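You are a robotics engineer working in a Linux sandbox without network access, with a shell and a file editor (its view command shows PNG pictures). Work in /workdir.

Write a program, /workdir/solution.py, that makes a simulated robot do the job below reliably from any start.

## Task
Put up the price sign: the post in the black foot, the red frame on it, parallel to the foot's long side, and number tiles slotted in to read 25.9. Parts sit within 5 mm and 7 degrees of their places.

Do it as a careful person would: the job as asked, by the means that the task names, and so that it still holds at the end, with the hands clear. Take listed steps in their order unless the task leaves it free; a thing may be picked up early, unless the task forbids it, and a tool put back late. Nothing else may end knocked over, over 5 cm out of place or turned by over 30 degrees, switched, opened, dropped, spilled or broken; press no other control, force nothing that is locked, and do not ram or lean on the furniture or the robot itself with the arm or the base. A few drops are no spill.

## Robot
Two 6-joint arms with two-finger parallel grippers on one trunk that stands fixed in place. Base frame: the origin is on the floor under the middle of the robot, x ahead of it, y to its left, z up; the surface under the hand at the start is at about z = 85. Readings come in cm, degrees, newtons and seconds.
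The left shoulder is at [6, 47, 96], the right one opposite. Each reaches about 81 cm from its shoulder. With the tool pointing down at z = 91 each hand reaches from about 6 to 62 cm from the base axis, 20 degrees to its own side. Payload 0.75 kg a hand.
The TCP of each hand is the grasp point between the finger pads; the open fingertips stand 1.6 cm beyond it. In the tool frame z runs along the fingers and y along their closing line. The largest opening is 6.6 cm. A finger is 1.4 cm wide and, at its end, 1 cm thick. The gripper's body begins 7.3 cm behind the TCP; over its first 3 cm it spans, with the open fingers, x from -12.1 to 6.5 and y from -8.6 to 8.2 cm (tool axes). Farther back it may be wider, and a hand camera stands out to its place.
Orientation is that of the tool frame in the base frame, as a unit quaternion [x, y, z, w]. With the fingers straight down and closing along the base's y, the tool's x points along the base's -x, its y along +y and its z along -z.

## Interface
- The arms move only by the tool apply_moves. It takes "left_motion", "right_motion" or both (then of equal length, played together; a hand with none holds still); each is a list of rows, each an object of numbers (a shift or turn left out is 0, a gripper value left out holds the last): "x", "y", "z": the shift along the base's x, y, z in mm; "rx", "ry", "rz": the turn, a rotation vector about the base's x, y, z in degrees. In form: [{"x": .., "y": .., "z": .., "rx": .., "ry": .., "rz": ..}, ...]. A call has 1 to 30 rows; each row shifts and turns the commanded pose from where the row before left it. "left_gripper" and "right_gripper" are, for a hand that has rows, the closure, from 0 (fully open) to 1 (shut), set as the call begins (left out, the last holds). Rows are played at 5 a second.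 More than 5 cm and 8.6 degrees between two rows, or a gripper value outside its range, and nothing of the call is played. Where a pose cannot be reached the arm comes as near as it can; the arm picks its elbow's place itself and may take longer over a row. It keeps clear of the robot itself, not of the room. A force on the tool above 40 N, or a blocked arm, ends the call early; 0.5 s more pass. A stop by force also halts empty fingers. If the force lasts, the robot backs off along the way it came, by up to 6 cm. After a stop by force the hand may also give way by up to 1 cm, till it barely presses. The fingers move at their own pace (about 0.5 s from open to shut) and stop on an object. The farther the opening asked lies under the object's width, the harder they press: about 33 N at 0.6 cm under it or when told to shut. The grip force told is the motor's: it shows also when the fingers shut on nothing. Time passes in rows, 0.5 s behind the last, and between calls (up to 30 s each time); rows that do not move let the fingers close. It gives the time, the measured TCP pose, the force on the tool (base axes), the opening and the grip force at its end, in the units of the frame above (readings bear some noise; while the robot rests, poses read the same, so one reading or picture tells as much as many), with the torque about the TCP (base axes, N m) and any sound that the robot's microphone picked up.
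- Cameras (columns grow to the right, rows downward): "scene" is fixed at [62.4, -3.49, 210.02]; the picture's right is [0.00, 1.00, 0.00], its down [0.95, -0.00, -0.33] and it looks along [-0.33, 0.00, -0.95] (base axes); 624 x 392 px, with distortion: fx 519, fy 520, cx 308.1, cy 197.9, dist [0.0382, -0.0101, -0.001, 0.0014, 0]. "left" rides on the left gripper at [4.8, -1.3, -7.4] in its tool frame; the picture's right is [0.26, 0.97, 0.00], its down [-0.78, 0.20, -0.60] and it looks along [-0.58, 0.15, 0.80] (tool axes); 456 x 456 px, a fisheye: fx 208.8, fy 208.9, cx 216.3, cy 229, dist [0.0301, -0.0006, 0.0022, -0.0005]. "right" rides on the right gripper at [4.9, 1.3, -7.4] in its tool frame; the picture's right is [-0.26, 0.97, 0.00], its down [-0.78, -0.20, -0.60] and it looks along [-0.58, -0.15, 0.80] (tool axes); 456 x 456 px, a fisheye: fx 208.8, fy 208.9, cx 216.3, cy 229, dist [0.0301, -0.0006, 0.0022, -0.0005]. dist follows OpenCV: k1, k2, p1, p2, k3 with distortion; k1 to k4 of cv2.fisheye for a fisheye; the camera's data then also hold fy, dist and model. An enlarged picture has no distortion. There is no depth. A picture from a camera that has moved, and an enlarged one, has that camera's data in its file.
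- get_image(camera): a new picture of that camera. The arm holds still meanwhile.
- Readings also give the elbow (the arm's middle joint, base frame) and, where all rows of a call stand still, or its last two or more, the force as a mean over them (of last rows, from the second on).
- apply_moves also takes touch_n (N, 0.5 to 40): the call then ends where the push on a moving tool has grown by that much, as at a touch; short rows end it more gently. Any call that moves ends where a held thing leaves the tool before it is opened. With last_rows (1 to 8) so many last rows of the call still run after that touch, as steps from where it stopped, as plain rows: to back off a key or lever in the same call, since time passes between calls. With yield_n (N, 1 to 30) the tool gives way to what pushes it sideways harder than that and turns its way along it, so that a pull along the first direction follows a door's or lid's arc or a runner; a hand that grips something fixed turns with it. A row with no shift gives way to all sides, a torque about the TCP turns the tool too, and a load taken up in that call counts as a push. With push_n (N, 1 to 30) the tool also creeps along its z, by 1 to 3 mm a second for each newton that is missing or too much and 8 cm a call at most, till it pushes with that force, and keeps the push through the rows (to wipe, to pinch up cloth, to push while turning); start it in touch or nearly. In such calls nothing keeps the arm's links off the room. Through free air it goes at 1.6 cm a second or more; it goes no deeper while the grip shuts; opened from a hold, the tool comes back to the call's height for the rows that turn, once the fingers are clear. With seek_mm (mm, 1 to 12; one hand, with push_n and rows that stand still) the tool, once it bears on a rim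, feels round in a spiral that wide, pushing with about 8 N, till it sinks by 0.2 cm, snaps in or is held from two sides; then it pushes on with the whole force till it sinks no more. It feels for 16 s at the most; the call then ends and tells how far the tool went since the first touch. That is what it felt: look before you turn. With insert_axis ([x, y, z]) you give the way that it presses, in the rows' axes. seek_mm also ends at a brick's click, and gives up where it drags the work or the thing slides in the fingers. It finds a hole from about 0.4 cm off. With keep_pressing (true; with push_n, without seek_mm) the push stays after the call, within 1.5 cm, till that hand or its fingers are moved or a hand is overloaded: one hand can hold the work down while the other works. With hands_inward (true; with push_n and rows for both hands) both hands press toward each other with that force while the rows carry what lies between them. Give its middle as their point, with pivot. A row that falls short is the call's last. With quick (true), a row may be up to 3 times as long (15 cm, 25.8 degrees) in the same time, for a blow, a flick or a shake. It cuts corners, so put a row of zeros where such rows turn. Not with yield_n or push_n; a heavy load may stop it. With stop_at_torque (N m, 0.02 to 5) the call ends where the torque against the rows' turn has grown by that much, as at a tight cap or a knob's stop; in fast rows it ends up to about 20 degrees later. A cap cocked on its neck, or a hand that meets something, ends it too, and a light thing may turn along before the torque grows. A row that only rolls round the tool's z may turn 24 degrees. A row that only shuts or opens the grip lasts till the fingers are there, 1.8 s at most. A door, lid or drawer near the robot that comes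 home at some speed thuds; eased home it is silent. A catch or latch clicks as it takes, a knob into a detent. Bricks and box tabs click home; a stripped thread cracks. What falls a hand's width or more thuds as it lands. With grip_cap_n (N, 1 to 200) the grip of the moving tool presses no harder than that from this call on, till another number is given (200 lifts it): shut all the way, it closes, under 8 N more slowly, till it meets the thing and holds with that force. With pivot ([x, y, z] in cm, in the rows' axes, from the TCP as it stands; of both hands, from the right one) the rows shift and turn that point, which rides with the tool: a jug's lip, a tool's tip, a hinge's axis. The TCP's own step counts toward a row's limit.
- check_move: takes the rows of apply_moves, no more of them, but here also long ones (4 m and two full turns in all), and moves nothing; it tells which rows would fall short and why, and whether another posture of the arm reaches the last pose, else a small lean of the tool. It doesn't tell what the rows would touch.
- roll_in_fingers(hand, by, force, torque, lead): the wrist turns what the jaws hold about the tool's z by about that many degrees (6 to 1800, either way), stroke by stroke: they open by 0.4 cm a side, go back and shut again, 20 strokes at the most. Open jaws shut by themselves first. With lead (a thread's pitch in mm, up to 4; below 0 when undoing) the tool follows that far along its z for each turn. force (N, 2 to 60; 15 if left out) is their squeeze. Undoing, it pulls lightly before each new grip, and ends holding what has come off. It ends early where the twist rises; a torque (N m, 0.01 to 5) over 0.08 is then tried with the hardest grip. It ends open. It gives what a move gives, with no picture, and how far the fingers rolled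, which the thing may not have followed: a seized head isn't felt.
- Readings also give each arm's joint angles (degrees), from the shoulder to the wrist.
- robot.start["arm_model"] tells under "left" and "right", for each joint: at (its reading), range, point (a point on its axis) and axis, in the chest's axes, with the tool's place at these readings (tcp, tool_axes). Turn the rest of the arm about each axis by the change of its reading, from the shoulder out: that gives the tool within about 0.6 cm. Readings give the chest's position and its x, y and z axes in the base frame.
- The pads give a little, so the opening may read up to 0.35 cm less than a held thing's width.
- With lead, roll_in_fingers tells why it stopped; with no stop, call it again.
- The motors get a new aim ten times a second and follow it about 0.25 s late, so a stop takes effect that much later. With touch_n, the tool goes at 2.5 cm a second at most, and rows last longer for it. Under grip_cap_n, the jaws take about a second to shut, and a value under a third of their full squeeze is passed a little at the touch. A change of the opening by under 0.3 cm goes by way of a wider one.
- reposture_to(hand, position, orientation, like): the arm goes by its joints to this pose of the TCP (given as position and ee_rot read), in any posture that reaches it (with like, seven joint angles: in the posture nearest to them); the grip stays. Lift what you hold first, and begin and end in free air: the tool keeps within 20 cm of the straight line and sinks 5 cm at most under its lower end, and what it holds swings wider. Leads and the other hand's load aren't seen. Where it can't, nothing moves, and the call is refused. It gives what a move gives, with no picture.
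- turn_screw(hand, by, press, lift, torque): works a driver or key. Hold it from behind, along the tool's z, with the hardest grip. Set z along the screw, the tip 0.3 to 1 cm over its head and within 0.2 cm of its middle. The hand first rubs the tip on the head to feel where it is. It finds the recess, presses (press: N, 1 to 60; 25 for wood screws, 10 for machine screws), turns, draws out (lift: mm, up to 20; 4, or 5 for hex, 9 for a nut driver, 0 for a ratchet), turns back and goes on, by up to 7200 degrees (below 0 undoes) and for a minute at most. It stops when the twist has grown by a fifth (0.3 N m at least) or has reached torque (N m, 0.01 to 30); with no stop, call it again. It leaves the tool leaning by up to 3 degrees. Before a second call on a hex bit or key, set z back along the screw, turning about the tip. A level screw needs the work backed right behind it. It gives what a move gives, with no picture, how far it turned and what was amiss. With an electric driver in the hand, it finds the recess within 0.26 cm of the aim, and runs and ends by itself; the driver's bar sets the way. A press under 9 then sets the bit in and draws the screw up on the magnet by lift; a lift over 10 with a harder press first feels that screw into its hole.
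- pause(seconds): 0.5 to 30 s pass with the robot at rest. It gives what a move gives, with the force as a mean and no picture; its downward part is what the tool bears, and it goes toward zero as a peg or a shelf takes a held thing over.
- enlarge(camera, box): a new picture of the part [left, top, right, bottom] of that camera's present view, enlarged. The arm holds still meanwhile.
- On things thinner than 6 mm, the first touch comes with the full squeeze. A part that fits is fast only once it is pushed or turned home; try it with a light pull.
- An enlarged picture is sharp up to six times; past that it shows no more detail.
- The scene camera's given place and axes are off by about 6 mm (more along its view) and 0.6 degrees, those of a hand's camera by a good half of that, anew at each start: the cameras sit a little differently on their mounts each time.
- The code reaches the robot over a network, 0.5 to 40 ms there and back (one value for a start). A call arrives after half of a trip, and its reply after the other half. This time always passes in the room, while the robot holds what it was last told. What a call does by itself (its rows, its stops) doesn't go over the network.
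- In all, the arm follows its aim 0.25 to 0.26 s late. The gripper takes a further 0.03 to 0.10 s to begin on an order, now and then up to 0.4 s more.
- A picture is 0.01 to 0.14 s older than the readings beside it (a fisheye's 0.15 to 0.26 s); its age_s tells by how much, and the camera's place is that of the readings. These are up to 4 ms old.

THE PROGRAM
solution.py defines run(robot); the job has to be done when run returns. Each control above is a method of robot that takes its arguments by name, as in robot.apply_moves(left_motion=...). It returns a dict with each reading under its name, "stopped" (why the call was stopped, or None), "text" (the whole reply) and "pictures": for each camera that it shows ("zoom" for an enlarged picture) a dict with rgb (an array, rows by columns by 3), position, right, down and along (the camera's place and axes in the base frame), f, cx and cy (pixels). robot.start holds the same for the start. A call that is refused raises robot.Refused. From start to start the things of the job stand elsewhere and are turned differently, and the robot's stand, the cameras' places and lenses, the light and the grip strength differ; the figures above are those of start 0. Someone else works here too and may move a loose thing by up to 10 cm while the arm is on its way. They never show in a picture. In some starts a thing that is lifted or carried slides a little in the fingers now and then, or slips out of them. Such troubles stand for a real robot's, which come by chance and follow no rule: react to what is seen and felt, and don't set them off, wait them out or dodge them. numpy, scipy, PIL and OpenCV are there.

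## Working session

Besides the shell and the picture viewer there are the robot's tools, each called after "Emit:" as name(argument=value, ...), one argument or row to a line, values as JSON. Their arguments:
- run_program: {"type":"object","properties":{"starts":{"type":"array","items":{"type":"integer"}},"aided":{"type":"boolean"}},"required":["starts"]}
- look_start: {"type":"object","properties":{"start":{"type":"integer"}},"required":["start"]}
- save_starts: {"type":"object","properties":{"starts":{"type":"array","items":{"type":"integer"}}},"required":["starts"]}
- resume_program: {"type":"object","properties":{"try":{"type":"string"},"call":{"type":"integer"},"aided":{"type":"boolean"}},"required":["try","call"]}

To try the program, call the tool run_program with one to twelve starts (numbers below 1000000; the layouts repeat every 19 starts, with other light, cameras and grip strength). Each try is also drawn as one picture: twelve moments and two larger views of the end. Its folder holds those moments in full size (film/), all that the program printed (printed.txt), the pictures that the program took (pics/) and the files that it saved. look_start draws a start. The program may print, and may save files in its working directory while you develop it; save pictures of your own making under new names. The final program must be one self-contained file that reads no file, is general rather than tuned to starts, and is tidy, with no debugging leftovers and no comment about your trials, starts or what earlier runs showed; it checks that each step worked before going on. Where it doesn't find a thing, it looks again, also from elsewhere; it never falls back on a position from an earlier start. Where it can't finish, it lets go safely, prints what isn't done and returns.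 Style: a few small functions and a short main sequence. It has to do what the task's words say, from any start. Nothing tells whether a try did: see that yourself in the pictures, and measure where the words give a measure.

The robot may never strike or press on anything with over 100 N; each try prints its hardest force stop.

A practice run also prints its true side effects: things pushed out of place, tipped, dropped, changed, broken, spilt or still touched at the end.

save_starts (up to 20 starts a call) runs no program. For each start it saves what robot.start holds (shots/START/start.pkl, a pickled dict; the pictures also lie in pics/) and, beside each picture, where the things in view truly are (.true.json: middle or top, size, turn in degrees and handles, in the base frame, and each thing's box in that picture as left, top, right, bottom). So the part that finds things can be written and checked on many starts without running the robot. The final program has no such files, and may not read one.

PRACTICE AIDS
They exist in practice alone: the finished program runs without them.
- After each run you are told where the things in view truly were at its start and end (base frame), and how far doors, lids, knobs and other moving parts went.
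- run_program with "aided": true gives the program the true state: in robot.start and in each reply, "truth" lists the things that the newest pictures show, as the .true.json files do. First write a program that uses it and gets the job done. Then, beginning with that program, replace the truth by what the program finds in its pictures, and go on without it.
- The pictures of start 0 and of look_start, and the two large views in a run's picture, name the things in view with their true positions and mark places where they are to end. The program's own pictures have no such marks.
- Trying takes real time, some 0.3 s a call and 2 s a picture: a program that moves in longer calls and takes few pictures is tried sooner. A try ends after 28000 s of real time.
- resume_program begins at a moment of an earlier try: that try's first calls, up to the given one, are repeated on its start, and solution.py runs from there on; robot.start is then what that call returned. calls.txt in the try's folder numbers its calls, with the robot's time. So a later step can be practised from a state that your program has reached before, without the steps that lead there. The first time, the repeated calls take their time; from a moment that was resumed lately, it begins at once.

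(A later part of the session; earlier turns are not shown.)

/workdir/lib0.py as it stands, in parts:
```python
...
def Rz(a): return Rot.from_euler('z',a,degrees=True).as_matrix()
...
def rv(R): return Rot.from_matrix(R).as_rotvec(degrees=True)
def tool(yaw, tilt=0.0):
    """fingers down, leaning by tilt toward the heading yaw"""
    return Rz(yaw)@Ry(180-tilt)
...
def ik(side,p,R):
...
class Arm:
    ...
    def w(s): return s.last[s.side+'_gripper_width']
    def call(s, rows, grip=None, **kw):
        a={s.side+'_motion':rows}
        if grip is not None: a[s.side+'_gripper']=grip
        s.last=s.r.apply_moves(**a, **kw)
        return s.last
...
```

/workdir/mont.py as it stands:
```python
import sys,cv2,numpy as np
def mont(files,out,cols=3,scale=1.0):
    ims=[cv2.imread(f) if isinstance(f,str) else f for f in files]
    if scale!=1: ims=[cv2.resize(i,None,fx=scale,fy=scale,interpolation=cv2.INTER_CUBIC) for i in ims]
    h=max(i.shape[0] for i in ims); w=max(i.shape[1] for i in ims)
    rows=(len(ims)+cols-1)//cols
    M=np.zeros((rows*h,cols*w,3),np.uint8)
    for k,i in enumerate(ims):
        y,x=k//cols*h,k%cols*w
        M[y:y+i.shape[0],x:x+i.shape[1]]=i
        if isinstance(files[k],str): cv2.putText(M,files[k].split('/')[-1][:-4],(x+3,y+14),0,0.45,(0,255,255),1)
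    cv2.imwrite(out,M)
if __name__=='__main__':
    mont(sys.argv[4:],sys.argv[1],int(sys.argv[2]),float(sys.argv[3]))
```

```bash
cd /workdir; P=runs/005_start0/pics; cut -c1-200 runs/005_start0/printed.txt | head -40 ; Z=($(ls $P/*zoom.png)); echo ${#Z[@]}; python3 mont.py tmp/a.png 4 1 ${Z[@]:0:12}; Z=($(ls $P/*right.png)); python3 mont.py tmp/b.png 3 1 ${Z[@]:4:6}
```

```text
left goto [ 28.  40. 112.] reach 42.8 err [ 0.3  -0.12  0.3 ] [-0.46  0.    0.23] None [ 5.  -2.4  4.8] []
right goto [ 28. -15. 108.] reach 40.3 err [0.1  0.03 0.18] [-0.31  0.77  0.67] None [3.8 6.4 2.4] []
right goto [ 28.21 -14.6  103.12] reach 40.2 err [-0.24  0.01  0.53] [ 1.09 -1.19 -0.01] None [-0.1  1.2  3.6] []
right goto [ 31.7 -12.1 100.1] reach 38.9 err [-0.19 -0.08 -0.18] [-0.35  0.87  0.42] None [0.4 0.8 3. ] []
right goto [ 31.7 -12.1 100.1] reach 38.9 err [ 0.21 -0.06 -0.06] [ 0.29 -0.46 -0.41] None [ 0.5 -0.1  2.7] []
right goto [ 31.7 -12.1  95.1] reach 36.7 err [ 0.02 -0.06  0.07] [ 0.15 -0.11 -0.2 ] None [0.1 0.4 3.4] []
right goto [ 31.7 -12.1  95.1] reach 36.7 err [-0.06 -0.18 -0.3 ] [-0.41  0.42 -0.25] None [-1.5 -3.7  0.7] []
right grip t 10.1 p [ 31.63 -12.25  94.8 ] F [-0.9 -1.7  0.2] w 1.54 33.9 None []
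   truth ('sign post', [31.6, -12.0, 91.1], -71.0, 1, [85.6, 96.6])
right  t 11.8 p [ 31.54 -12.46  96.7 ] F [-0.1  0.4 -6.2] w 1.53 33.0 None []
   truth ('sign post', [31.5, -12.2, 93.0], -71.0, 2, [87.5, 98.6])
right  t 12.7 p [ 31.66 -12.32 100.75] F [ 0.9 -0.1 -6.1] w 1.53 33.4 None []
right goto [33.4  2.4 99.6] reach 49.4 err [-0.32 -0.11  0.43] [0.31 2.1  0.16] None [-7.  -7.  -1.9] []
right goto [33.4  2.4 99.6] reach 49.4 err [0.4  0.09 0.35] [ 0.61 -0.05 -0.1 ] None [-1.5 -1.9  0.7] []
left goto [ 28.  30. 110.] reach 37.2 err [-0.35  0.22  0.21] [-0.4   0.64 -0.38] None [ 2.5 -2.5  3.5] []
left goto [27.37  7.38 97.58] reach 33.7 err [ 0.19  0.6  -0.77] [ 1.43 -0.09  0.17] None [-0.2  6.6 -0.2] []
   truth ('sign post', [33.7, 2.7, 95.9], 0.0, 1, [90.4, 101.4])
   truth ('sign foot', [33.4, 2.4, 86.9], 90.0, 0, [85.0, 88.8])
right goto [33.5   2.19 99.05] reach 49.1 err [ 0.16 -0.01 -0.04] [-0.16  0.21 -0.1 ] None [2.8 3.9 2.5] []
right goto [33.5   2.19 99.05] reach 49.1 err [ 0.07  0.02 -0.09] [-0.23  0.08  0.03] None [3.5 3.5 2.2] []
   truth ('sign post', [33.5, 2.4, 95.0], 0.0, 1, [89.5, 100.5])
   truth ('sign foot', [33.4, 2.4, 86.9], 90.0, 0, [85.0, 88.8])
right goto [33.47  2.21 98.96] reach 49.1 err [ 0.08  0.07 -0.22] [-0.05 -0.05 -0.1 ] None [4.6 5.8 1.2] []
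right goto [33.47  2.21 98.96] reach 49.1 err [-0.01  0.04 -0.33] [-0.31  0.    0.  ] None [ 6.3  8.  -0.1] []
   truth ('sign post', [33.4, 2.4, 94.7], 0.0, 1, [89.1, 100.2])
   truth ('sign foot', [33.4, 2.4, 86.9], 90.0, 0, [85.0, 88.8])
right goto [33.46  2.25 98.93] reach 49.1 err [-0.13 -0.01 -0.3 ] [-0.23  0.23  0.08] None [ 3.8  4.8 -0.2] []
right goto [33.46  2.25 98.93] reach 49.1 err [-0.21 -0.03 -0.33] [-0.39  0.48  0.35] None [ 0.2  0.5 -4.3] []
right  t 26.7 p [33.34  2.29 98.49] F [5.4 7.2 1.4] w 1.53 33.2 None []
   truth ('sign post', [33.3, 2.5, 94.5], 0.0, 1, [89.0, 100.1])
   truth ('sign foot', [33.4, 2.4, 86.9], 90.0, 0, [85.0, 88.8])
right  t 27.9 p [33.33  2.31 98.19] F [3.2 6.  2.3] w 1.53 33.2 None []
   truth ('sign post', [33.3, 2.5, 94.2], 0.0, 1, [88.7, 99.8])
   truth ('sign foot', [33.4, 2.4, 86.9], 90.0, 0, [85.0, 88.8])
right  t 29.0 p [33.33  2.34 98.03] F [2.5 1.6 6. ] w 1.53 33.1 None []
   truth ('sign post', [33.3, 2.5, 94.1], 0.0, 1, [88.6, 99.6])
   truth ('sign foot', [33.4, 2.4, 86.9], 90.0, 0, [85.0, 88.8])
right  t 30.1 p [33.31  2.4  97.65] F [1.2 2.6 3.9] w 1.53 32.9 None []
   truth ('sign post', [33.3, 2.5, 93.7], 0.0, 2, [88.1, 99.2])
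   truth ('sign foot', [33.4, 2.4, 86.9], 90.0, 0, [85.0, 88.8])
11
```

View /workdir/tmp/a.png

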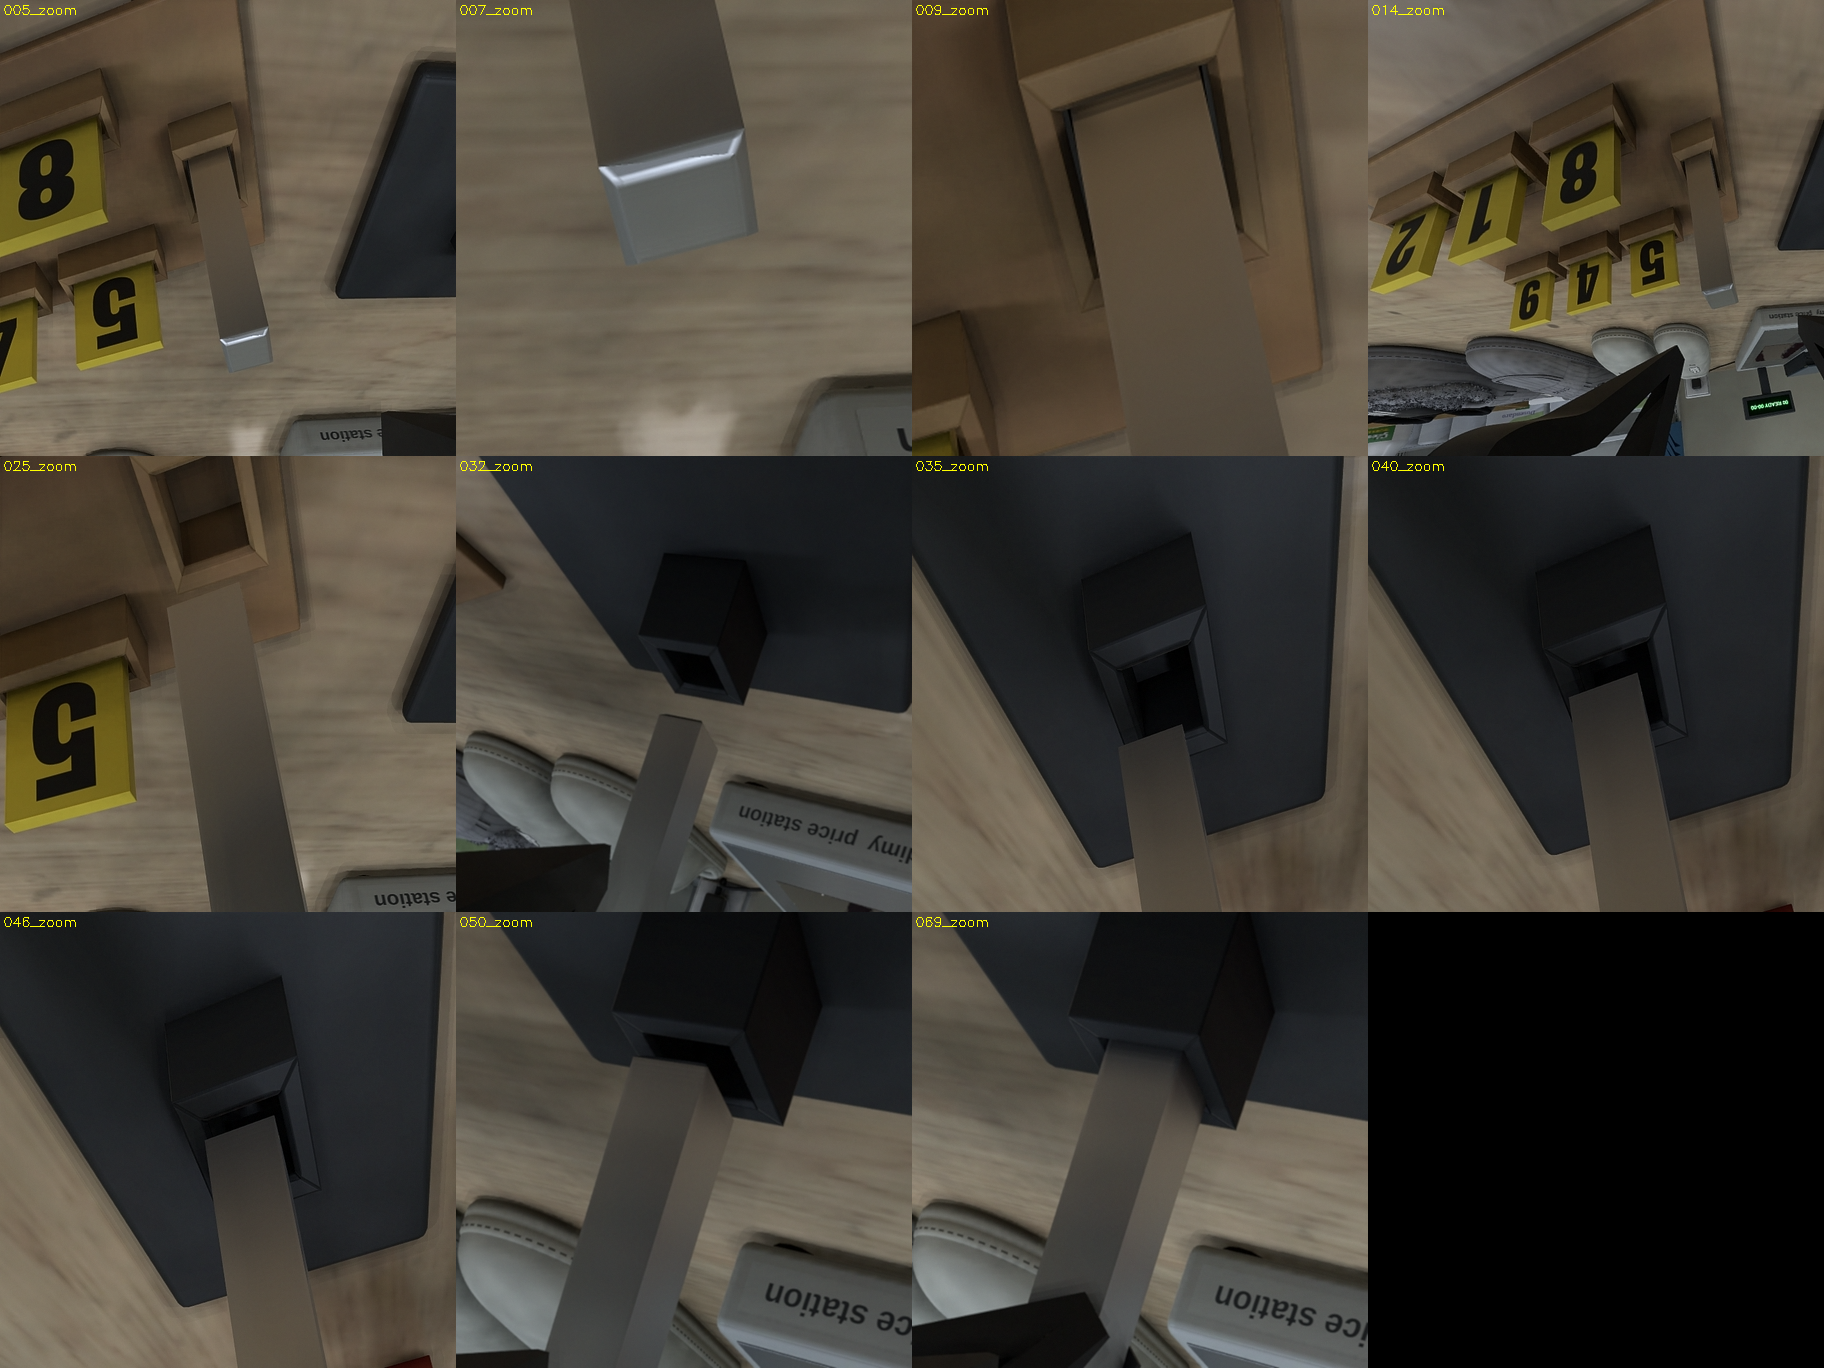

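View /workdir/tmp/b.png

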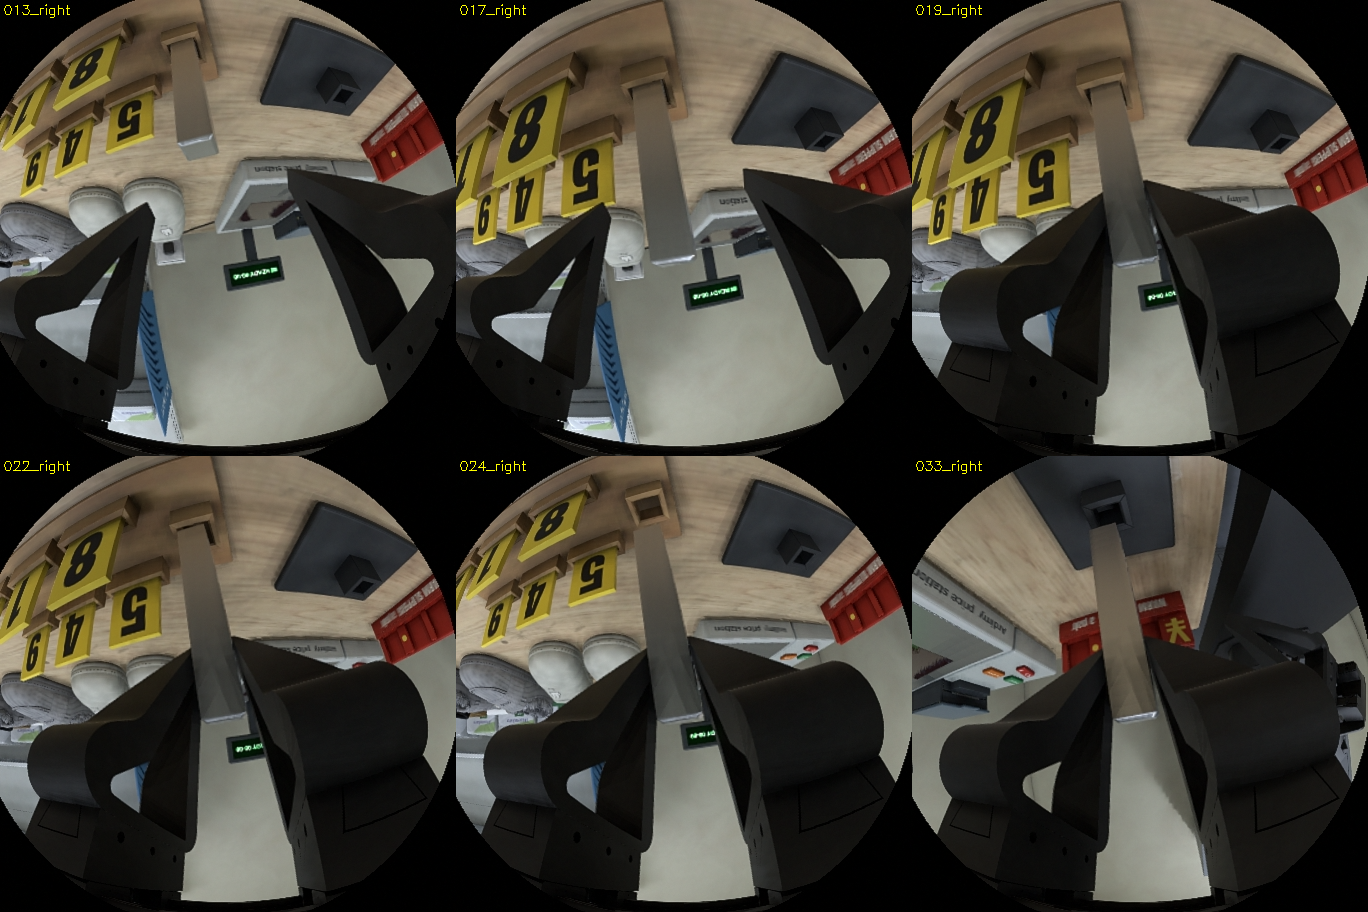

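```bash
cd /workdir; cat > layouts.py <<'EOF'
import json,numpy as np
def layout(i):
    t={x['name']:x for x in json.load(open(f'/workdir/shots/{i}/pics/000_scene.true.json'))['things']}
    g=lambda n:(np.array(t[n]['centre']),t[n]['yaw'])
    return dict(foot=g('sign foot'),post=g('sign post'),frame=g('price frame'),t2=g('number two tile'),t5=g('number five tile'),t9=g('number nine tile'))
EOF
cat > feas.py <<'EOF'
from lib0 import *
from layouts import layout
import warnings; warnings.filterwarnings('ignore')
def cost(side,p,R):
    d,q=ik(side,p,R)
    if q[4]>120 or q[4]<10 or abs(q[3])>170 or q[1]>66: return 99
    return d
def best_tile(L,fp,fy,which):
    c,y=L[which[0]]; b=(99,)
    for h,thmax,dz,dx in ((180,50,3.0,1.0),(0,50,3.0,-1.0),(90,60,2.0,0),(-90,60,2.0,0)):
        for th in range(0,thmax+1,5):
            g=np.array([dx,0,dz])
            a=max(cost('right',c+Rz(y)@g+[0,0,z],tool(y+h,th)) for z in (0,8))
            s=np.r_[fp[:2],103.3+3.3]+Rz(fy)@(g+[which[1],0,0])
            a=max(a,cost('right',s,tool(fy+h,th)))
            if a<b[0]: b=(round(a,1),h,th)
    return b
def best_frame(L,fp,fy,flip=0):
    c,y=L['frame']; y+=flip; b=(99,)
    for side in ('left','right'):
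      for gx in (-7.5,-6,-0.8,3.7,8):
        for h in (0,180):
          out=(h==0 and gx<-5) or (h==180 and gx>5)
          for th in range(0,(60 if out else 40)+1,5):
            g=np.array([gx,0,3.0])
            a=max(cost(side,c+Rz(y)@g+[0,0,z],tool(y+h,th)) for z in (0,6))
            a=max(a,cost(side,np.r_[fp[:2],97.7+3.85]+Rz(fy)@g,tool(fy+h,th)))
            if a<b[0]: b=(round(a,1),side[0],gx,h,th)
    return b
if __name__=='__main__':
  for i in range(19):
    L=layout(i); fp,fy=L['foot']
    for f in (fy,fy+180):
        print(i,'%4d'%((f+180)%360-180),'frame',*best_frame(L,fp,f),'| flipped',*best_frame(L,fp,f,180),'| tiles',*[' '.join(map(str,best_tile(L,fp,f,w)))+' ;' for w in (('t2',-3.1),('t5',1.3),('t9',6.3))])
EOF
python3 feas.py
```

```text
0   90 frame 51.8 l -0.8 180 30 | flipped 38.3 l 8 180 60 | tiles 48.5 0 50 ; 54.3 0 40 ; 54.8 0 50 ;
0  -90 frame 38.5 l -7.5 0 60 | flipped 51.1 l 3.7 0 40 | tiles 52.5 180 50 ; 49.6 180 50 ; 46.6 180 50 ;
1   47 frame 61.8 l -0.8 180 40 | flipped 56.9 r -7.5 0 60 | tiles 46.1 0 50 ; 51.6 0 45 ; 54.0 0 50 ;
1 -133 frame 56.6 r 8 180 60 | flipped 61.8 l 3.7 0 40 | tiles 51.2 180 50 ; 47.6 180 50 ; 43.6 180 50 ;
2   86 frame 55.3 l -0.8 180 35 | flipped 44.6 l 8 180 60 | tiles 49.8 0 50 ; 55.5 0 40 ; 56.0 0 50 ;
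2  -94 frame 44.8 l -7.5 0 60 | flipped 55.5 l 3.7 0 40 | tiles 53.8 180 50 ; 50.9 180 50 ; 47.9 180 50 ;
3 -164 frame 61.9 r -7.5 0 0 | flipped 45.8 r 8 180 60 | tiles 47.3 180 50 ; 45.1 180 50 ; 43.0 180 50 ;
3   16 frame 46.1 r -7.5 0 60 | flipped 62.3 r 8 0 0 | tiles 44.0 90 60 ; 47.6 90 60 ; 49.1 0 50 ;
4  -17 frame 44.3 l -7.5 0 60 | flipped 52.1 l -0.8 0 40 | tiles 52.6 90 35 ; 45.9 90 60 ; 55.5 90 35 ;
4  163 frame 53.0 l 3.7 180 30 | flipped 44.1 l 8 180 60 | tiles 52.7 -90 40 ; 54.8 -90 30 ; 53.7 -90 30 ;
5  173 frame 51.1 r 8 180 60 | flipped 50.0 l 8 180 60 | tiles 49.4 -90 45 ; 54.0 -90 25 ; 51.4 -90 25 ;
5   -7 frame 50.1 l -7.5 0 60 | flipped 50.9 r -6 0 60 | tiles 41.2 90 60 ; 43.2 90 60 ; 45.9 90 60 ;
6   69 frame 50.5 l 8 180 40 | flipped 52.0 l -0.8 180 40 | tiles 52.0 0 50 ; 57.0 0 50 ; 60.1 0 50 ;
6 -111 frame 52.6 l -0.8 0 35 | flipped 50.6 l -7.5 0 40 | tiles 57.3 180 50 ; 53.5 180 50 ; 52.9 180 50 ;
7  -27 frame 51.5 l -7.5 0 60 | flipped 61.9 r 8 0 40 | tiles 45.7 90 60 ; 45.6 90 60 ; 46.0 90 60 ;
7  153 frame 61.9 r -7.5 180 40 | flipped 51.4 l 8 180 60 | tiles 48.8 -90 50 ; 55.6 -90 30 ; 52.5 -90 40 ;
8   84 frame 48.8 l 8 180 60 | flipped 60.0 l -0.8 180 20 | tiles 56.8 0 50 ; 68.6 0 20 ; 63.4 0 50 ;
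8  -96 frame 60.2 l -0.8 0 15 | flipped 48.9 l -7.5 0 60 | tiles 61.0 180 50 ; 58.0 180 50 ; 54.7 180 50 ;
9  -79 frame 46.8 r 8 180 60 | flipped 59.3 l 3.7 180 5 | tiles 57.2 180 50 ; 54.5 180 50 ; 51.8 180 50 ;
9  101 frame 59.0 l -0.8 0 15 | flipped 47.1 r -7.5 0 60 | tiles 53.5 0 50 ; 57.3 0 50 ; 59.3 0 50 ;
10  145 frame 52.3 l -0.8 180 35 | flipped 37.5 l 8 180 60 | tiles 49.8 -90 50 ; 55.1 -90 35 ; 53.9 -90 40 ;
10  -35 frame 37.8 l -7.5 0 60 | flipped 52.5 l 3.7 0 40 | tiles 47.0 90 60 ; 46.7 90 60 ; 46.9 90 60 ;
11   97 frame 50.4 l 8 180 60 | flipped 66.1 l 8 180 5 | tiles 53.7 -90 40 ; 60.8 -90 20 ; 57.3 0 50 ;
11  -83 frame 65.8 l -7.5 0 5 | flipped 50.7 l -7.5 0 60 | tiles 51.8 90 60 ; 48.6 90 60 ; 45.3 90 60 ;
12 -101 frame 55.8 r 8 180 60 | flipped 54.1 l -7.5 0 60 | tiles 49.6 180 50 ; 50.1 90 60 ; 45.8 90 60 ;
12   79 frame 53.9 l 8 180 60 | flipped 55.9 r -7.5 0 60 | tiles 51.5 0 30 ; 59.8 0 15 ; 56.4 0 35 ;
13  170 frame 53.3 l -0.8 180 35 | flipped 42.8 l 8 180 60 | tiles 57.8 -90 40 ; 62.5 -90 20 ; 57.6 -90 30 ;
13  -10 frame 43.0 l -7.5 0 60 | flipped 52.5 l 3.7 0 40 | tiles 49.3 90 60 ; 51.2 90 60 ; 53.7 90 60 ;
14  154 frame 37.8 l 8 180 60 | flipped 55.6 l -6 180 40 | tiles 64.3 -90 45 ; 73.4 -90 15 ; 65.8 -90 35 ;
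14  -26 frame 56.2 l 3.7 0 35 | flipped 38.2 l -7.5 0 60 | tiles 58.4 90 60 ; 59.4 90 60 ; 60.8 90 60 ;
15  164 frame 55.0 l 3.7 180 35 | flipped 53.6 l 3.7 180 40 | tiles 59.0 -90 35 ; 62.0 180 50 ; 58.9 -90 25 ;
15  -16 frame 54.2 l -6 0 35 | flipped 54.7 l -0.8 0 40 | tiles 48.9 90 60 ; 50.8 90 60 ; 53.4 90 60 ;
16   33 frame 66.7 l -6 0 60 | flipped 67.4 l 3.7 0 40 | tiles 53.1 0 50 ; 66.7 0 20 ; 61.0 0 50 ;
16 -147 frame 67.5 l -6 180 40 | flipped 67.1 l 8 180 60 | tiles 58.2 180 50 ; 54.6 180 50 ; 50.5 180 50 ;
17   -6 frame 56.1 l 3.7 0 40 | flipped 48.1 l -7.5 0 60 | tiles 46.7 90 60 ; 49.0 90 60 ; 52.0 90 60 ;
17  174 frame 48.0 l 8 180 60 | flipped 55.9 l -0.8 180 35 | tiles 52.7 -90 50 ; 57.9 180 50 ; 54.2 -90 35 ;
18 -178 frame 50.7 l 8 180 60 | flipped 54.3 l 3.7 180 40 | tiles 56.7 -90 40 ; 55.9 180 50 ; 54.3 -90 30 ;
18    2 frame 55.1 l -0.8 0 40 | flipped 50.8 l -7.5 0 60 | tiles 47.5 90 60 ; 50.4 90 60 ; 53.9 90 60 ;
```

```bash
cd /workdir; cat > explore4.py <<'EOF'
def run(robot):
    rng=np.random.default_rng(0)
    log=[]
    for side,poses in (('right',[([38,-25,104],tool(90,40)),([36,-3,108],tool(80,45))]),('left',[([36,5,106],tool(-80,35))])):
        A=Arm(robot,side)
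        cp,cR=A.p.copy(),A.R.copy()
        def go(p,R,tag,settle=2):
            nonlocal cp,cR
            d=np.array(p)-cp; w=rv(R@cR.T)
            n=max(1,int(np.ceil(max(np.linalg.norm(d)/3,np.linalg.norm(w)/8))))
            row=dict(x=d[0]*10/n,y=d[1]*10/n,z=d[2]*10/n,rx=w[0]/n,ry=w[1]/n,rz=w[2]/n)
            row={k:float(v) for k,v in row.items()}
            r=A.call([row]*n+[{'x':0.0}]*settle)
            cp,cR=np.array(p,float),R
            log.append(dict(side=side,tag=tag,cp=cp,cR=cR,p=A.p,R=A.R,q=r[side+'_joint angles'],F=A.F,M=r[side+'_moment'],mF=r.get(side+'_mean force'),t=r['t'],stopped=r['stopped']))
        if side=='left':
            pass
        for p,R in poses:
            p=np.array(p,float)
            go(p,R,'big',0); go(p,R,'wait',0); go(p,R,'wait',4)
            for k in range(25):
                s=[0.2,0.5,1.2][k%3]
                go(p+rng.normal(size=3)*s,Rot.from_rotvec(rng.normal(size=3)*s*2,degrees=True).as_matrix()@R,'rand')
            go(p,R,'back')
            for k in range(10): go(p-[0,0,0.2*k],R,'down',0)
            for k in range(10): go(p-[0,0,2-0.3*k],R,'up',0)
            for k in range(8): go(p+[0.2*k,0,1],R,'x',0)
        if side=='right': go([30,-35,112],tool(30,20),'big')
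    pickle.dump(log,open('log.pkl','wb'))
EOF
cat lib0.py explore4.py > solution.py
```

```text
(no output)
```

Emit:
run_program(
  starts=[0,4,17],
)

```text
start 0: the program ran to its end; ended at 168 s after 172 calls; force stops 0; side effects: none; picture: runs/006_start0/film.png
truly, at the start (base frame, cm): sign foot middle [33.4, 2.4, 86.9], turned 90.0 degrees; sign post middle [31.7, -12.1, 91.1], turned -72.0 degrees; price frame middle [36.3, 19.0, 88.8], turned 3.0 degrees; number two tile middle [34.5, -30.1, 88.9], turned -72.0 degrees; number five tile middle [36.0, -16.6, 88.9], turned -72.0 degrees; number nine tile middle [39.8, -28.4, 88.9], turned -72.0 degrees; number eight tile middle [30.7, -18.3, 88.9], turned -72.0 degrees; number one tile middle [32.6, -24.2, 88.9], turned -72.0 degrees; number four tile middle [37.9, -22.5, 88.9], turned -72.0 degrees; tile holder middle [34.7, -21.5, 86.2], turned -72.0 degrees; power switch middle [52.7, 20.5, 90.0], turned to 10.0 degrees (shut -10.0, open 10.0); clear key middle [57.5, 18.0, 89.9], slid to -0.0 (shut 0.0, open 0.3); print key middle [57.5, 23.0, 89.9], slid to -0.0 (shut 0.0, open 0.3); price station middle [66.5, 11.5, 95.7], turned -90.0 degrees; left bench drawer middle [42.2, -21.2, 69.1], slid to 0.0 (shut 0.0, open 38.0); right-foot cream plush mule middle [67.0, -17.6, 88.8], turned -87.0 degrees
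truly, at the end (base frame, cm): sign foot middle [33.4, 2.4, 86.9], turned 90.0 degrees; sign post middle [31.7, -12.1, 91.1], turned -72.0 degrees; price frame middle [36.3, 19.0, 88.8], turned 3.0 degrees; number two tile middle [34.5, -30.1, 88.9], turned -72.0 degrees; number five tile middle [36.0, -16.6, 88.9], turned -72.0 degrees; number nine tile middle [39.8, -28.4, 88.9], turned -72.0 degrees; number one tile middle [32.6, -24.2, 88.9], turned -72.0 degrees; power switch middle [52.7, 20.5, 90.0], turned to 10.0 degrees (shut -10.0, open 10.0); number four tile middle [37.9, -22.5, 88.9], turned -72.0 degrees; number eight tile middle [30.7, -18.3, 88.9], turned -72.0 degrees; clear key middle [57.5, 18.0, 89.9], slid to -0.0 (shut 0.0, open 0.3); tile holder middle [34.7, -21.5, 86.2], turned -72.0 degrees; print key middle [57.5, 23.0, 89.9], slid to -0.0 (shut 0.0, open 0.3); price station middle [66.5, 11.5, 95.7], turned -90.0 degrees; right-foot cream plush mule middle [67.0, -17.6, 88.8], turned -87.0 degrees; printer lid middle [74.9, 20.5, 93.9], turned to -0.0 degrees (shut 0.0, open 105.0)
truly, parts that move: power switch turns from -10 (shut) to 10 (open) degrees: 10 at the start, 10 to 10 on the way, 10 at the end; clear key slides from 0 (shut) to 3 (open) mm: -0 at the start, -0 to -0 on the way, -0 at the end; print key slides from 0 (shut) to 3 (open) mm: -0 at the start, -0 to -0 on the way, -0 at the end; left bench drawer slides from 0 (shut) to 380 (open) mm: 0 at the start, 0 to 0 on the way, 0 at the end; printer lid turns from 0 (shut) to 105 (open) degrees: -0 at the start, -0 to -0 on the way, -0 at the end

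start 4: the program ran to its end; ended at 173 s after 172 calls; force stops 0; side effects: none; picture: runs/006_start4/film.png
truly, at the start (base frame, cm): sign foot middle [36.1, 0.0, 86.9], turned -17.0 degrees; sign post middle [30.7, -15.5, 91.1], turned -63.0 degrees; price frame middle [36.2, 19.2, 88.8], turned 19.0 degrees; number two tile middle [36.3, -32.8, 88.9], turned -63.0 degrees; number five tile middle [35.7, -19.3, 88.9], turned -63.0 degrees; number nine tile middle [41.3, -30.3, 88.9], turned -63.0 degrees; number eight tile middle [30.7, -21.8, 88.9], turned -63.0 degrees; number one tile middle [33.5, -27.3, 88.9], turned -63.0 degrees; number four tile middle [38.5, -24.8, 88.9], turned -63.0 degrees; tile holder middle [35.1, -24.3, 86.2], turned -63.0 degrees; power switch middle [52.7, 20.5, 90.0], turned to 10.0 degrees (shut -10.0, open 10.0); clear key middle [57.5, 18.0, 89.9], slid to -0.0 (shut 0.0, open 0.3); print key middle [57.5, 23.0, 89.9], slid to -0.0 (shut 0.0, open 0.3); left bench drawer middle [42.2, -21.2, 69.1], slid to 0.0 (shut 0.0, open 38.0); right-foot cream plush mule middle [67.0, -17.6, 88.8], turned -87.0 degrees
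truly, at the end (base frame, cm): sign foot middle [36.1, 0.0, 86.9], turned -17.0 degrees; sign post middle [30.7, -15.5, 91.1], turned -63.0 degrees; price frame middle [36.2, 19.2, 88.8], turned 19.0 degrees; number two tile middle [36.3, -32.8, 88.9], turned -63.0 degrees; number five tile middle [35.7, -19.3, 88.9], turned -63.0 degrees; number nine tile middle [41.3, -30.3, 88.9], turned -63.0 degrees; number one tile middle [33.5, -27.3, 88.9], turned -63.0 degrees; number four tile middle [38.5, -24.8, 88.9], turned -63.0 degrees; number eight tile middle [30.7, -21.8, 88.9], turned -63.0 degrees; power switch middle [52.7, 20.5, 90.0], turned to 10.0 degrees (shut -10.0, open 10.0); tile holder middle [35.1, -24.3, 86.2], turned -63.0 degrees; clear key middle [57.5, 18.0, 89.9], slid to -0.0 (shut 0.0, open 0.3); print key middle [57.5, 23.0, 89.9], slid to -0.0 (shut 0.0, open 0.3); price station middle [66.5, 11.5, 95.7], turned -90.0 degrees; right-foot cream plush mule middle [67.0, -17.6, 88.8], turned -87.0 degrees; printer lid middle [74.9, 20.5, 93.9], turned to -0.0 degrees (shut 0.0, open 105.0)
truly, parts that move: power switch turns from -10 (shut) to 10 (open) degrees: 10 at the start, 10 to 10 on the way, 10 at the end; clear key slides from 0 (shut) to 3 (open) mm: -0 at the start, -0 to -0 on the way, -0 at the end; print key slides from 0 (shut) to 3 (open) mm: -0 at the start, -0 to -0 on the way, -0 at the end; left bench drawer slides from 0 (shut) to 380 (open) mm: 0 at the start, 0 to 0 on the way, 0 at the end; printer lid turns from 0 (shut) to 105 (open) degrees: -0 at the start, -0 to -0 on the way, -0 at the end

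start 17: the program ran to its end; ended at 170 s after 172 calls; force stops 0; side effects: none; picture: runs/006_start17/film.png
truly, at the start (base frame, cm): sign foot middle [37.8, 0.6, 86.9], turned -6.0 degrees; sign post middle [44.9, -12.6, 91.1], turned -103.0 degrees; price frame middle [37.1, 14.8, 88.8], turned -177.0 degrees; number two tile middle [38.2, -29.5, 88.9], turned -103.0 degrees; number five tile middle [46.4, -18.7, 88.9], turned -103.0 degrees; number nine tile middle [43.6, -30.8, 88.9], turned -103.0 degrees; number eight tile middle [40.9, -17.5, 88.9], turned -103.0 degrees; number one tile middle [39.5, -23.5, 88.9], turned -103.0 degrees; number four tile middle [45.0, -24.7, 88.9], turned -103.0 degrees; tile holder middle [42.7, -22.2, 86.2], turned -103.0 degrees; power switch middle [52.7, 25.5, 90.0], turned to 10.0 degrees (shut -10.0, open 10.0); clear key middle [57.5, 23.0, 89.9], slid to -0.0 (shut 0.0, open 0.3); print key middle [57.5, 28.0, 89.9], slid to -0.0 (shut 0.0, open 0.3); right-foot cream plush mule middle [67.0, -12.6, 88.8], turned -87.0 degrees; left bench drawer middle [42.2, -16.2, 69.1], slid to 0.0 (shut 0.0, open 38.0); left-foot cream plush mule middle [67.0, -25.0, 88.7], turned -93.0 degrees
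truly, at the end (base frame, cm): sign foot middle [37.8, 0.6, 86.9], turned -6.0 degrees; sign post middle [44.9, -12.6, 91.1], turned -103.0 degrees; price frame middle [37.1, 14.8, 88.8], turned -177.0 degrees; number two tile middle [38.2, -29.5, 88.9], turned -103.0 degrees; number five tile middle [46.4, -18.7, 88.9], turned -103.0 degrees; number nine tile middle [43.6, -30.8, 88.9], turned -103.0 degrees; number one tile middle [39.5, -23.5, 88.9], turned -103.0 degrees; number eight tile middle [40.9, -17.5, 88.9], turned -103.0 degrees; number four tile middle [45.0, -24.7, 88.9], turned -103.0 degrees; power switch middle [52.7, 25.5, 90.0], turned to 10.0 degrees (shut -10.0, open 10.0); clear key middle [57.5, 23.0, 89.9], slid to -0.0 (shut 0.0, open 0.3); tile holder middle [42.7, -22.2, 86.2], turned -103.0 degrees; print key middle [57.5, 28.0, 89.9], slid to -0.0 (shut 0.0, open 0.3); price station middle [66.5, 16.5, 95.7], turned -90.0 degrees; right-foot cream plush mule middle [67.0, -12.6, 88.8], turned -87.0 degrees; left bench drawer middle [42.2, -16.2, 69.1], slid to 0.0 (shut 0.0, open 38.0)
truly, parts that move: power switch turns from -10 (shut) to 10 (open) degrees: 10 at the start, 10 to 10 on the way, 10 at the end; clear key slides from 0 (shut) to 3 (open) mm: -0 at the start, -0 to -0 on the way, -0 at the end; print key slides from 0 (shut) to 3 (open) mm: -0 at the start, -0 to -0 on the way, -0 at the end; left bench drawer slides from 0 (shut) to 380 (open) mm: 0 at the start, 0 to 0 on the way, 0 at the end
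```

```bash
cd /workdir; cat > an1.py <<'EOF'
from lib0 import *
import sys
for run in sys.argv[1:]:
    log=pickle.load(open(f'runs/{run}/log.pkl','rb'))
    prev=None
    for e in log[:58]:
        qc=ik(e['side'],e['cp'],e['cR'])[1]; q=ik(e['side'],e['p'],e['R'])[1]
        if prev is not None and (e['tag']!='rand' or e is log[5] or 1): print('%-5s'%e['tag'],'dcmd',qc-prev[0],'dq',q-prev[1],'off',qc-q)
        else: print(qc,q,e['q'])
        prev=qc,q
EOF
python3 an1.py 006_start0 | sed 's/  */ /g'
```

```text
[ 15.95 -3.49 106.94 41.28 69.51 -86.63] [ 15.39 -3.09 106.08 41.44 71.96 -86.17] [15.4, -3.1, 0.0, 106.1, 41.4, 72.0, -86.2]
wait dcmd [0. 0. 0. 0. 0. 0.] dq [ 0.03 0.12 -0.06 0.11 0.16 0.03] off [ 0.53 -0.51 0.92 -0.26 -2.61 -0.49]
wait dcmd [0. 0. 0. 0. 0. 0.] dq [-0. 0.01 -0.04 -0. 0.02 0.01] off [ 0.53 -0.52 0.96 -0.26 -2.63 -0.5 ]
rand dcmd [-0.06 -0.07 -0.15 -0.01 0.13 -0.15] dq [-0. 0.01 -0.03 -0. 0.07 -0.14] off [ 0.47 -0.61 0.84 -0.27 -2.57 -0.52]
rand dcmd [ 1.16 1.39 -1.23 -1.44 -1.15 1.12] dq [ 0.8 1.26 -1.08 -1.46 -0.96 0.67] off [ 0.83 -0.48 0.69 -0.25 -2.76 -0.06]
rand dcmd [ 1.03 -6.48 9.23 0.07 -3.74 -0.66] dq [ 0.68 -5.8 8.66 0.15 -3.93 -0.6 ] off [ 1.18 -1.17 1.26 -0.33 -2.58 -0.11]
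rand dcmd [-2.04 5.34 -7.76 2.02 4.36 -0.92] dq [-1.15 4.54 -7.09 1.52 4.3 -0.45] off [ 0.28 -0.37 0.6 0.18 -2.52 -0.59]
rand dcmd [ 0.22 0.71 -0.78 -1.6 -0.1 0.6 ] dq [ 0.03 0.85 -0.88 -1.24 -0.05 0.07] off [ 0.47 -0.5 0.7 -0.19 -2.57 -0.06]
rand dcmd [-0.89 -2.51 3.48 2.69 0.9 -2.09] dq [-0.77 -1.67 2.62 2.67 0.83 -1.39] off [ 0.36 -1.34 1.56 -0.17 -2.5 -0.76]
rand dcmd [ 0.33 1.3 -2.46 -1.08 -0.27 0.89] dq [ 0.05 0.48 -1.68 -0.89 -0.36 0.2 ] off [ 0.64 -0.53 0.78 -0.36 -2.41 -0.07]
rand dcmd [ 0.34 3.13 -3.98 -1.02 2.83 1.36] dq [ 0.07 2.95 -3.69 -0.95 2.99 1.46] off [ 0.91 -0.34 0.49 -0.42 -2.56 -0.18]
rand dcmd [ 2.42 2.46 -4.67 -3.43 -0.9 3.69] dq [ 2.43 2.57 -4.97 -3.15 -0.4 3.35] off [ 0.89 -0.46 0.79 -0.7 -3.06 0.17]
rand dcmd [-2.29 -6.05 9.17 4.07 -2.8 -3.91] dq [-1.79 -5.15 8.17 3.37 -2.84 -2.8 ] off [ 0.39 -1.36 1.79 0. -3.02 -0.95]
rand dcmd [-0.89 -0.17 -1.69 -1.17 2.64 1.37] dq [-0.92 -0.23 -0.32 -0.8 2.1 0.1 ] off [ 0.42 -1.3 0.43 -0.37 -2.49 0.32]
rand dcmd [ 4.31 5.99 -8.79 -5.74 1.28 5.24] dq [ 3.62 4.74 -8.56 -5.33 1.21 5.27] off [ 1.11 -0.05 0.2 -0.78 -2.42 0.29]
rand dcmd [-3.71 -4.85 8.47 5.86 -2.33 -6.19] dq [-3.08 -3.51 7.06 5. -1.89 -5.47] off [ 0.48 -1.39 1.6 0.08 -2.87 -0.43]
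rand dcmd [ 2.16 -0.21 0.73 -0.22 -2.77 2.49] dq [ 1.35 -0.37 0.86 0.16 -2.56 1.5 ] off [ 1.29 -1.23 1.47 -0.31 -3.08 0.56]
rand dcmd [-1.64 -1.86 2.58 4.39 2.61 -8.11] dq [-0.44 -1.88 2.44 3.84 1.91 -6.5 ] off [ 0.1 -1.22 1.61 0.25 -2.39 -1.05]
rand dcmd [ 0.17 2.21 -2.48 -3.7 -0.72 5.6 ] dq [-0.03 1.2 -1.58 -3.13 -0.18 4.67] off [ 0.29 -0.2 0.71 -0.31 -2.93 -0.11]
rand dcmd [-0.68 0.65 -0.08 -0.98 0.74 -0.72] dq [-0.71 0.7 -0.19 -0.8 0.73 -0.13] off [ 0.32 -0.25 0.82 -0.49 -2.92 -0.7 ]
rand dcmd [-0.54 -2.46 -1.26 -2.64 1.95 0.85] dq [-0.62 -1.38 -1.09 -2.58 1.92 0.05] off [ 0.4 -1.33 0.65 -0.55 -2.89 0.1 ]
rand dcmd [ 0.91 0.81 2.69 4.05 -3.09 -0.56] dq [ 0.32 -0.05 1.73 3.34 -3.12 0.04] off [ 1. -0.47 1.61 0.17 -2.86 -0.5 ]
rand dcmd [-1.63 1.66 -3.21 0.48 3.54 -0.7 ] dq [-1.05 1.59 -2.36 0.63 3.58 -0.58] off [ 0.42 -0.4 0.76 0.02 -2.9 -0.62]
rand dcmd [ 4.25 0.56 -1.21 -5.11 -4.51 7.02] dq [ 3.57 0.67 -1.41 -4.34 -4.24 5.83] off [ 1.1 -0.52 0.95 -0.75 -3.16 0.58]
rand dcmd [-2.49 -2.1 4.08 4.06 0.8 -6.16] dq [-1.75 -1.11 3.07 3.4 0.41 -4.73] off [ 0.36 -1.51 1.96 -0.1 -2.77 -0.85]
rand dcmd [-0.19 2.3 -2.2 1.71 2.02 -0.43] dq [-0.09 1.4 -1.23 1.48 2.05 -0.54] off [ 0.26 -0.61 0.99 0.13 -2.8 -0.74]
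rand dcmd [ 3.07 -5.34 5.16 -0.21 -2.42 2.34] dq [ 2.21 -4.72 4.63 0.13 -2.21 1.29] off [ 1.12 -1.23 1.52 -0.2 -3.01 0.31]
rand dcmd [-3.46 3.87 -3.23 -0.92 0.6 -3.1 ] dq [-2.86 2.94 -2.18 -0.59 0.33 -2.48] off [ 0.52 -0.31 0.47 -0.53 -2.73 -0.31]
back dcmd [ 0.13 -0.27 -0.42 -0.13 0.4 1.11] dq [ 0.05 0. -0.54 -0.22 0.36 0.7 ] off [ 0.6 -0.57 0.59 -0.45 -2.69 0.1 ]
down dcmd [0. 0. 0. 0. 0. 0.] dq [-0. 0.01 -0.05 -0.01 0.03 0.02] off [ 0.61 -0.58 0.63 -0.44 -2.73 0.08]
down dcmd [ 0. 0.09 0.29 0.09 -0.29 -0.27] dq [-0. 0.01 -0.03 -0. 0.02 0.01] off [ 0.61 -0.51 0.96 -0.34 -3.03 -0.2 ]
down dcmd [ 0. 0.09 0.29 0.1 -0.29 -0.27] dq [-0.03 0.02 0.04 0.19 -0.21 -0.1 ] off [ 0.65 -0.43 1.21 -0.43 -3.11 -0.37]
down dcmd [ 0. 0.09 0.29 0.1 -0.29 -0.27] dq [-0.03 0.13 -0.03 0.01 -0.21 -0.14] off [ 0.67 -0.46 1.53 -0.35 -3.19 -0.5 ]
down dcmd [ 0. 0.1 0.28 0.1 -0.28 -0.27] dq [ 0.03 0.04 0.03 -0.09 -0.45 -0.14] off [ 0.65 -0.41 1.78 -0.16 -3.03 -0.64]
down dcmd [ 0. 0.1 0.28 0.1 -0.28 -0.27] dq [ 0.01 0.11 0.25 0.08 -0.27 -0.24] off [ 0.63 -0.42 1.82 -0.14 -3.04 -0.67]
down dcmd [ 0. 0.1 0.28 0.1 -0.28 -0.27] dq [ 0.02 0.1 0.01 -0.08 0.07 -0.23] off [ 0.62 -0.42 2.08 0.04 -3.39 -0.71]
down dcmd [ 0. 0.1 0.28 0.1 -0.28 -0.28] dq [-0.05 0.28 0.26 0.15 -0.45 -0.2 ] off [ 0.67 -0.59 2.1 -0.01 -3.22 -0.78]
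down dcmd [ 0. 0.11 0.28 0.11 -0.28 -0.28] dq [ 0. 0.04 0.48 0.1 -0.21 -0.38] off [ 0.67 -0.52 1.89 0. -3.3 -0.68]
down dcmd [ 0. 0.11 0.27 0.11 -0.28 -0.28] dq [ 0. 0.11 0.11 0.05 -0.31 -0.21] off [ 0.66 -0.53 2.06 0.06 -3.27 -0.75]
up dcmd [ 0. 0.11 0.27 0.11 -0.28 -0.28] dq [ 0.04 0.03 0.4 0.11 -0.34 -0.28] off [ 0.63 -0.44 1.93 0.07 -3.21 -0.75]
up dcmd [ 0. -0.17 -0.41 -0.16 0.42 0.42] dq [-0.08 0. 0.09 0.14 0.24 -0.16] off [ 0.7 -0.61 1.43 -0.23 -3.02 -0.18]
up dcmd [ 0. -0.16 -0.41 -0.16 0.42 0.42] dq [ 0.05 0.03 -0.08 -0.08 0.33 0.39] off [ 0.66 -0.8 1.1 -0.31 -2.93 -0.15]
up dcmd [ 0. -0.15 -0.42 -0.16 0.43 0.41] dq [ 0.01 -0.12 -0.15 -0.06 0.35 0.26] off [ 0.64 -0.83 0.83 -0.41 -2.85 0. ]
up dcmd [ 0. -0.15 -0.42 -0.15 0.43 0.41] dq [-0.04 0.06 -0.37 -0.17 0.46 0.38] off [ 0.68 -1.04 0.78 -0.39 -2.88 0.03]
up dcmd [ 0. -0.14 -0.43 -0.15 0.43 0.41] dq [ 0.02 -0.08 -0.55 -0.11 0.48 0.37] off [ 0.66 -1.11 0.9 -0.43 -2.93 0.06]
up dcmd [ 0. -0.14 -0.43 -0.15 0.43 0.4 ] dq [-0.06 0.16 -0.52 -0.09 0.64 0.25] off [ 0.72 -1.41 0.99 -0.48 -3.14 0.22]
up dcmd [ 0. -0.13 -0.44 -0.14 0.43 0.4 ] dq [ 0.07 -0.1 -0.29 -0.15 0.27 0.53] off [ 0.65 -1.44 0.85 -0.47 -2.98 0.09]
up dcmd [ 0. -0.13 -0.44 -0.14 0.43 0.4 ] dq [-0.02 -0.06 -0.25 -0.06 0.24 0.2 ] off [ 0.67 -1.51 0.65 -0.54 -2.8 0.3 ]
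up dcmd [ 0. -0.12 -0.45 -0.13 0.43 0.4 ] dq [-0.03 -0.14 -0.33 -0.09 0.37 0.3 ] off [ 0.7 -1.5 0.53 -0.58 -2.73 0.39]
x dcmd [ 0. -0.12 -0.45 -0.13 0.43 0.4 ] dq [ 0.02 0.03 -0.74 -0.14 0.46 0.66] off [ 0.68 -1.64 0.82 -0.57 -2.77 0.13]
x dcmd [-0.09 0.35 -0.4 -0.01 0.1 -0.04] dq [-0.05 -0.03 -0.44 0.07 0.15 -0.1 ] off [ 0.63 -1.26 0.86 -0.65 -2.82 0.19]
x dcmd [-0.09 0.35 -0.4 -0.01 0.1 -0.04] dq [ 0.06 0.05 -0.43 -0.09 0.16 0.1 ] off [ 0.48 -0.95 0.89 -0.57 -2.88 0.04]
x dcmd [-0.09 0.35 -0.41 -0.01 0.1 -0.04] dq [-0.07 0.08 -0.46 -0.01 0.15 -0.05] off [ 0.46 -0.68 0.94 -0.57 -2.93 0.06]
x dcmd [-0.09 0.35 -0.41 -0.01 0.1 -0.03] dq [-0.1 0.42 -0.45 -0.01 0.03 0.09] off [ 0.47 -0.74 0.98 -0.57 -2.87 -0.07]
x dcmd [-0.09 0.35 -0.41 -0.01 0.1 -0.03] dq [-0.04 0.34 -0.56 -0.04 0.24 -0.03] off [ 0.42 -0.73 1.12 -0.54 -3.01 -0.07]
x dcmd [-0.09 0.35 -0.41 -0.01 0.1 -0.03] dq [-0.15 0.28 -0.33 -0.01 0.08 0.07] off [ 0.48 -0.65 1.04 -0.54 -2.99 -0.16]
x dcmd [-0.09 0.35 -0.42 -0.01 0.1 -0.03] dq [-0.16 0.32 -0.29 0.09 0.15 -0.14] off [ 0.55 -0.62 0.91 -0.64 -3.03 -0.05]
big dcmd [ 32.2 11.05 -17.57 -10.73 -22.33 40.63] dq [ 31.65 10.53 -16.57 -9.48 -22.94 38.74] off [ 1.1 -0.1 -0.09 -1.89 -2.42 1.84]
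```

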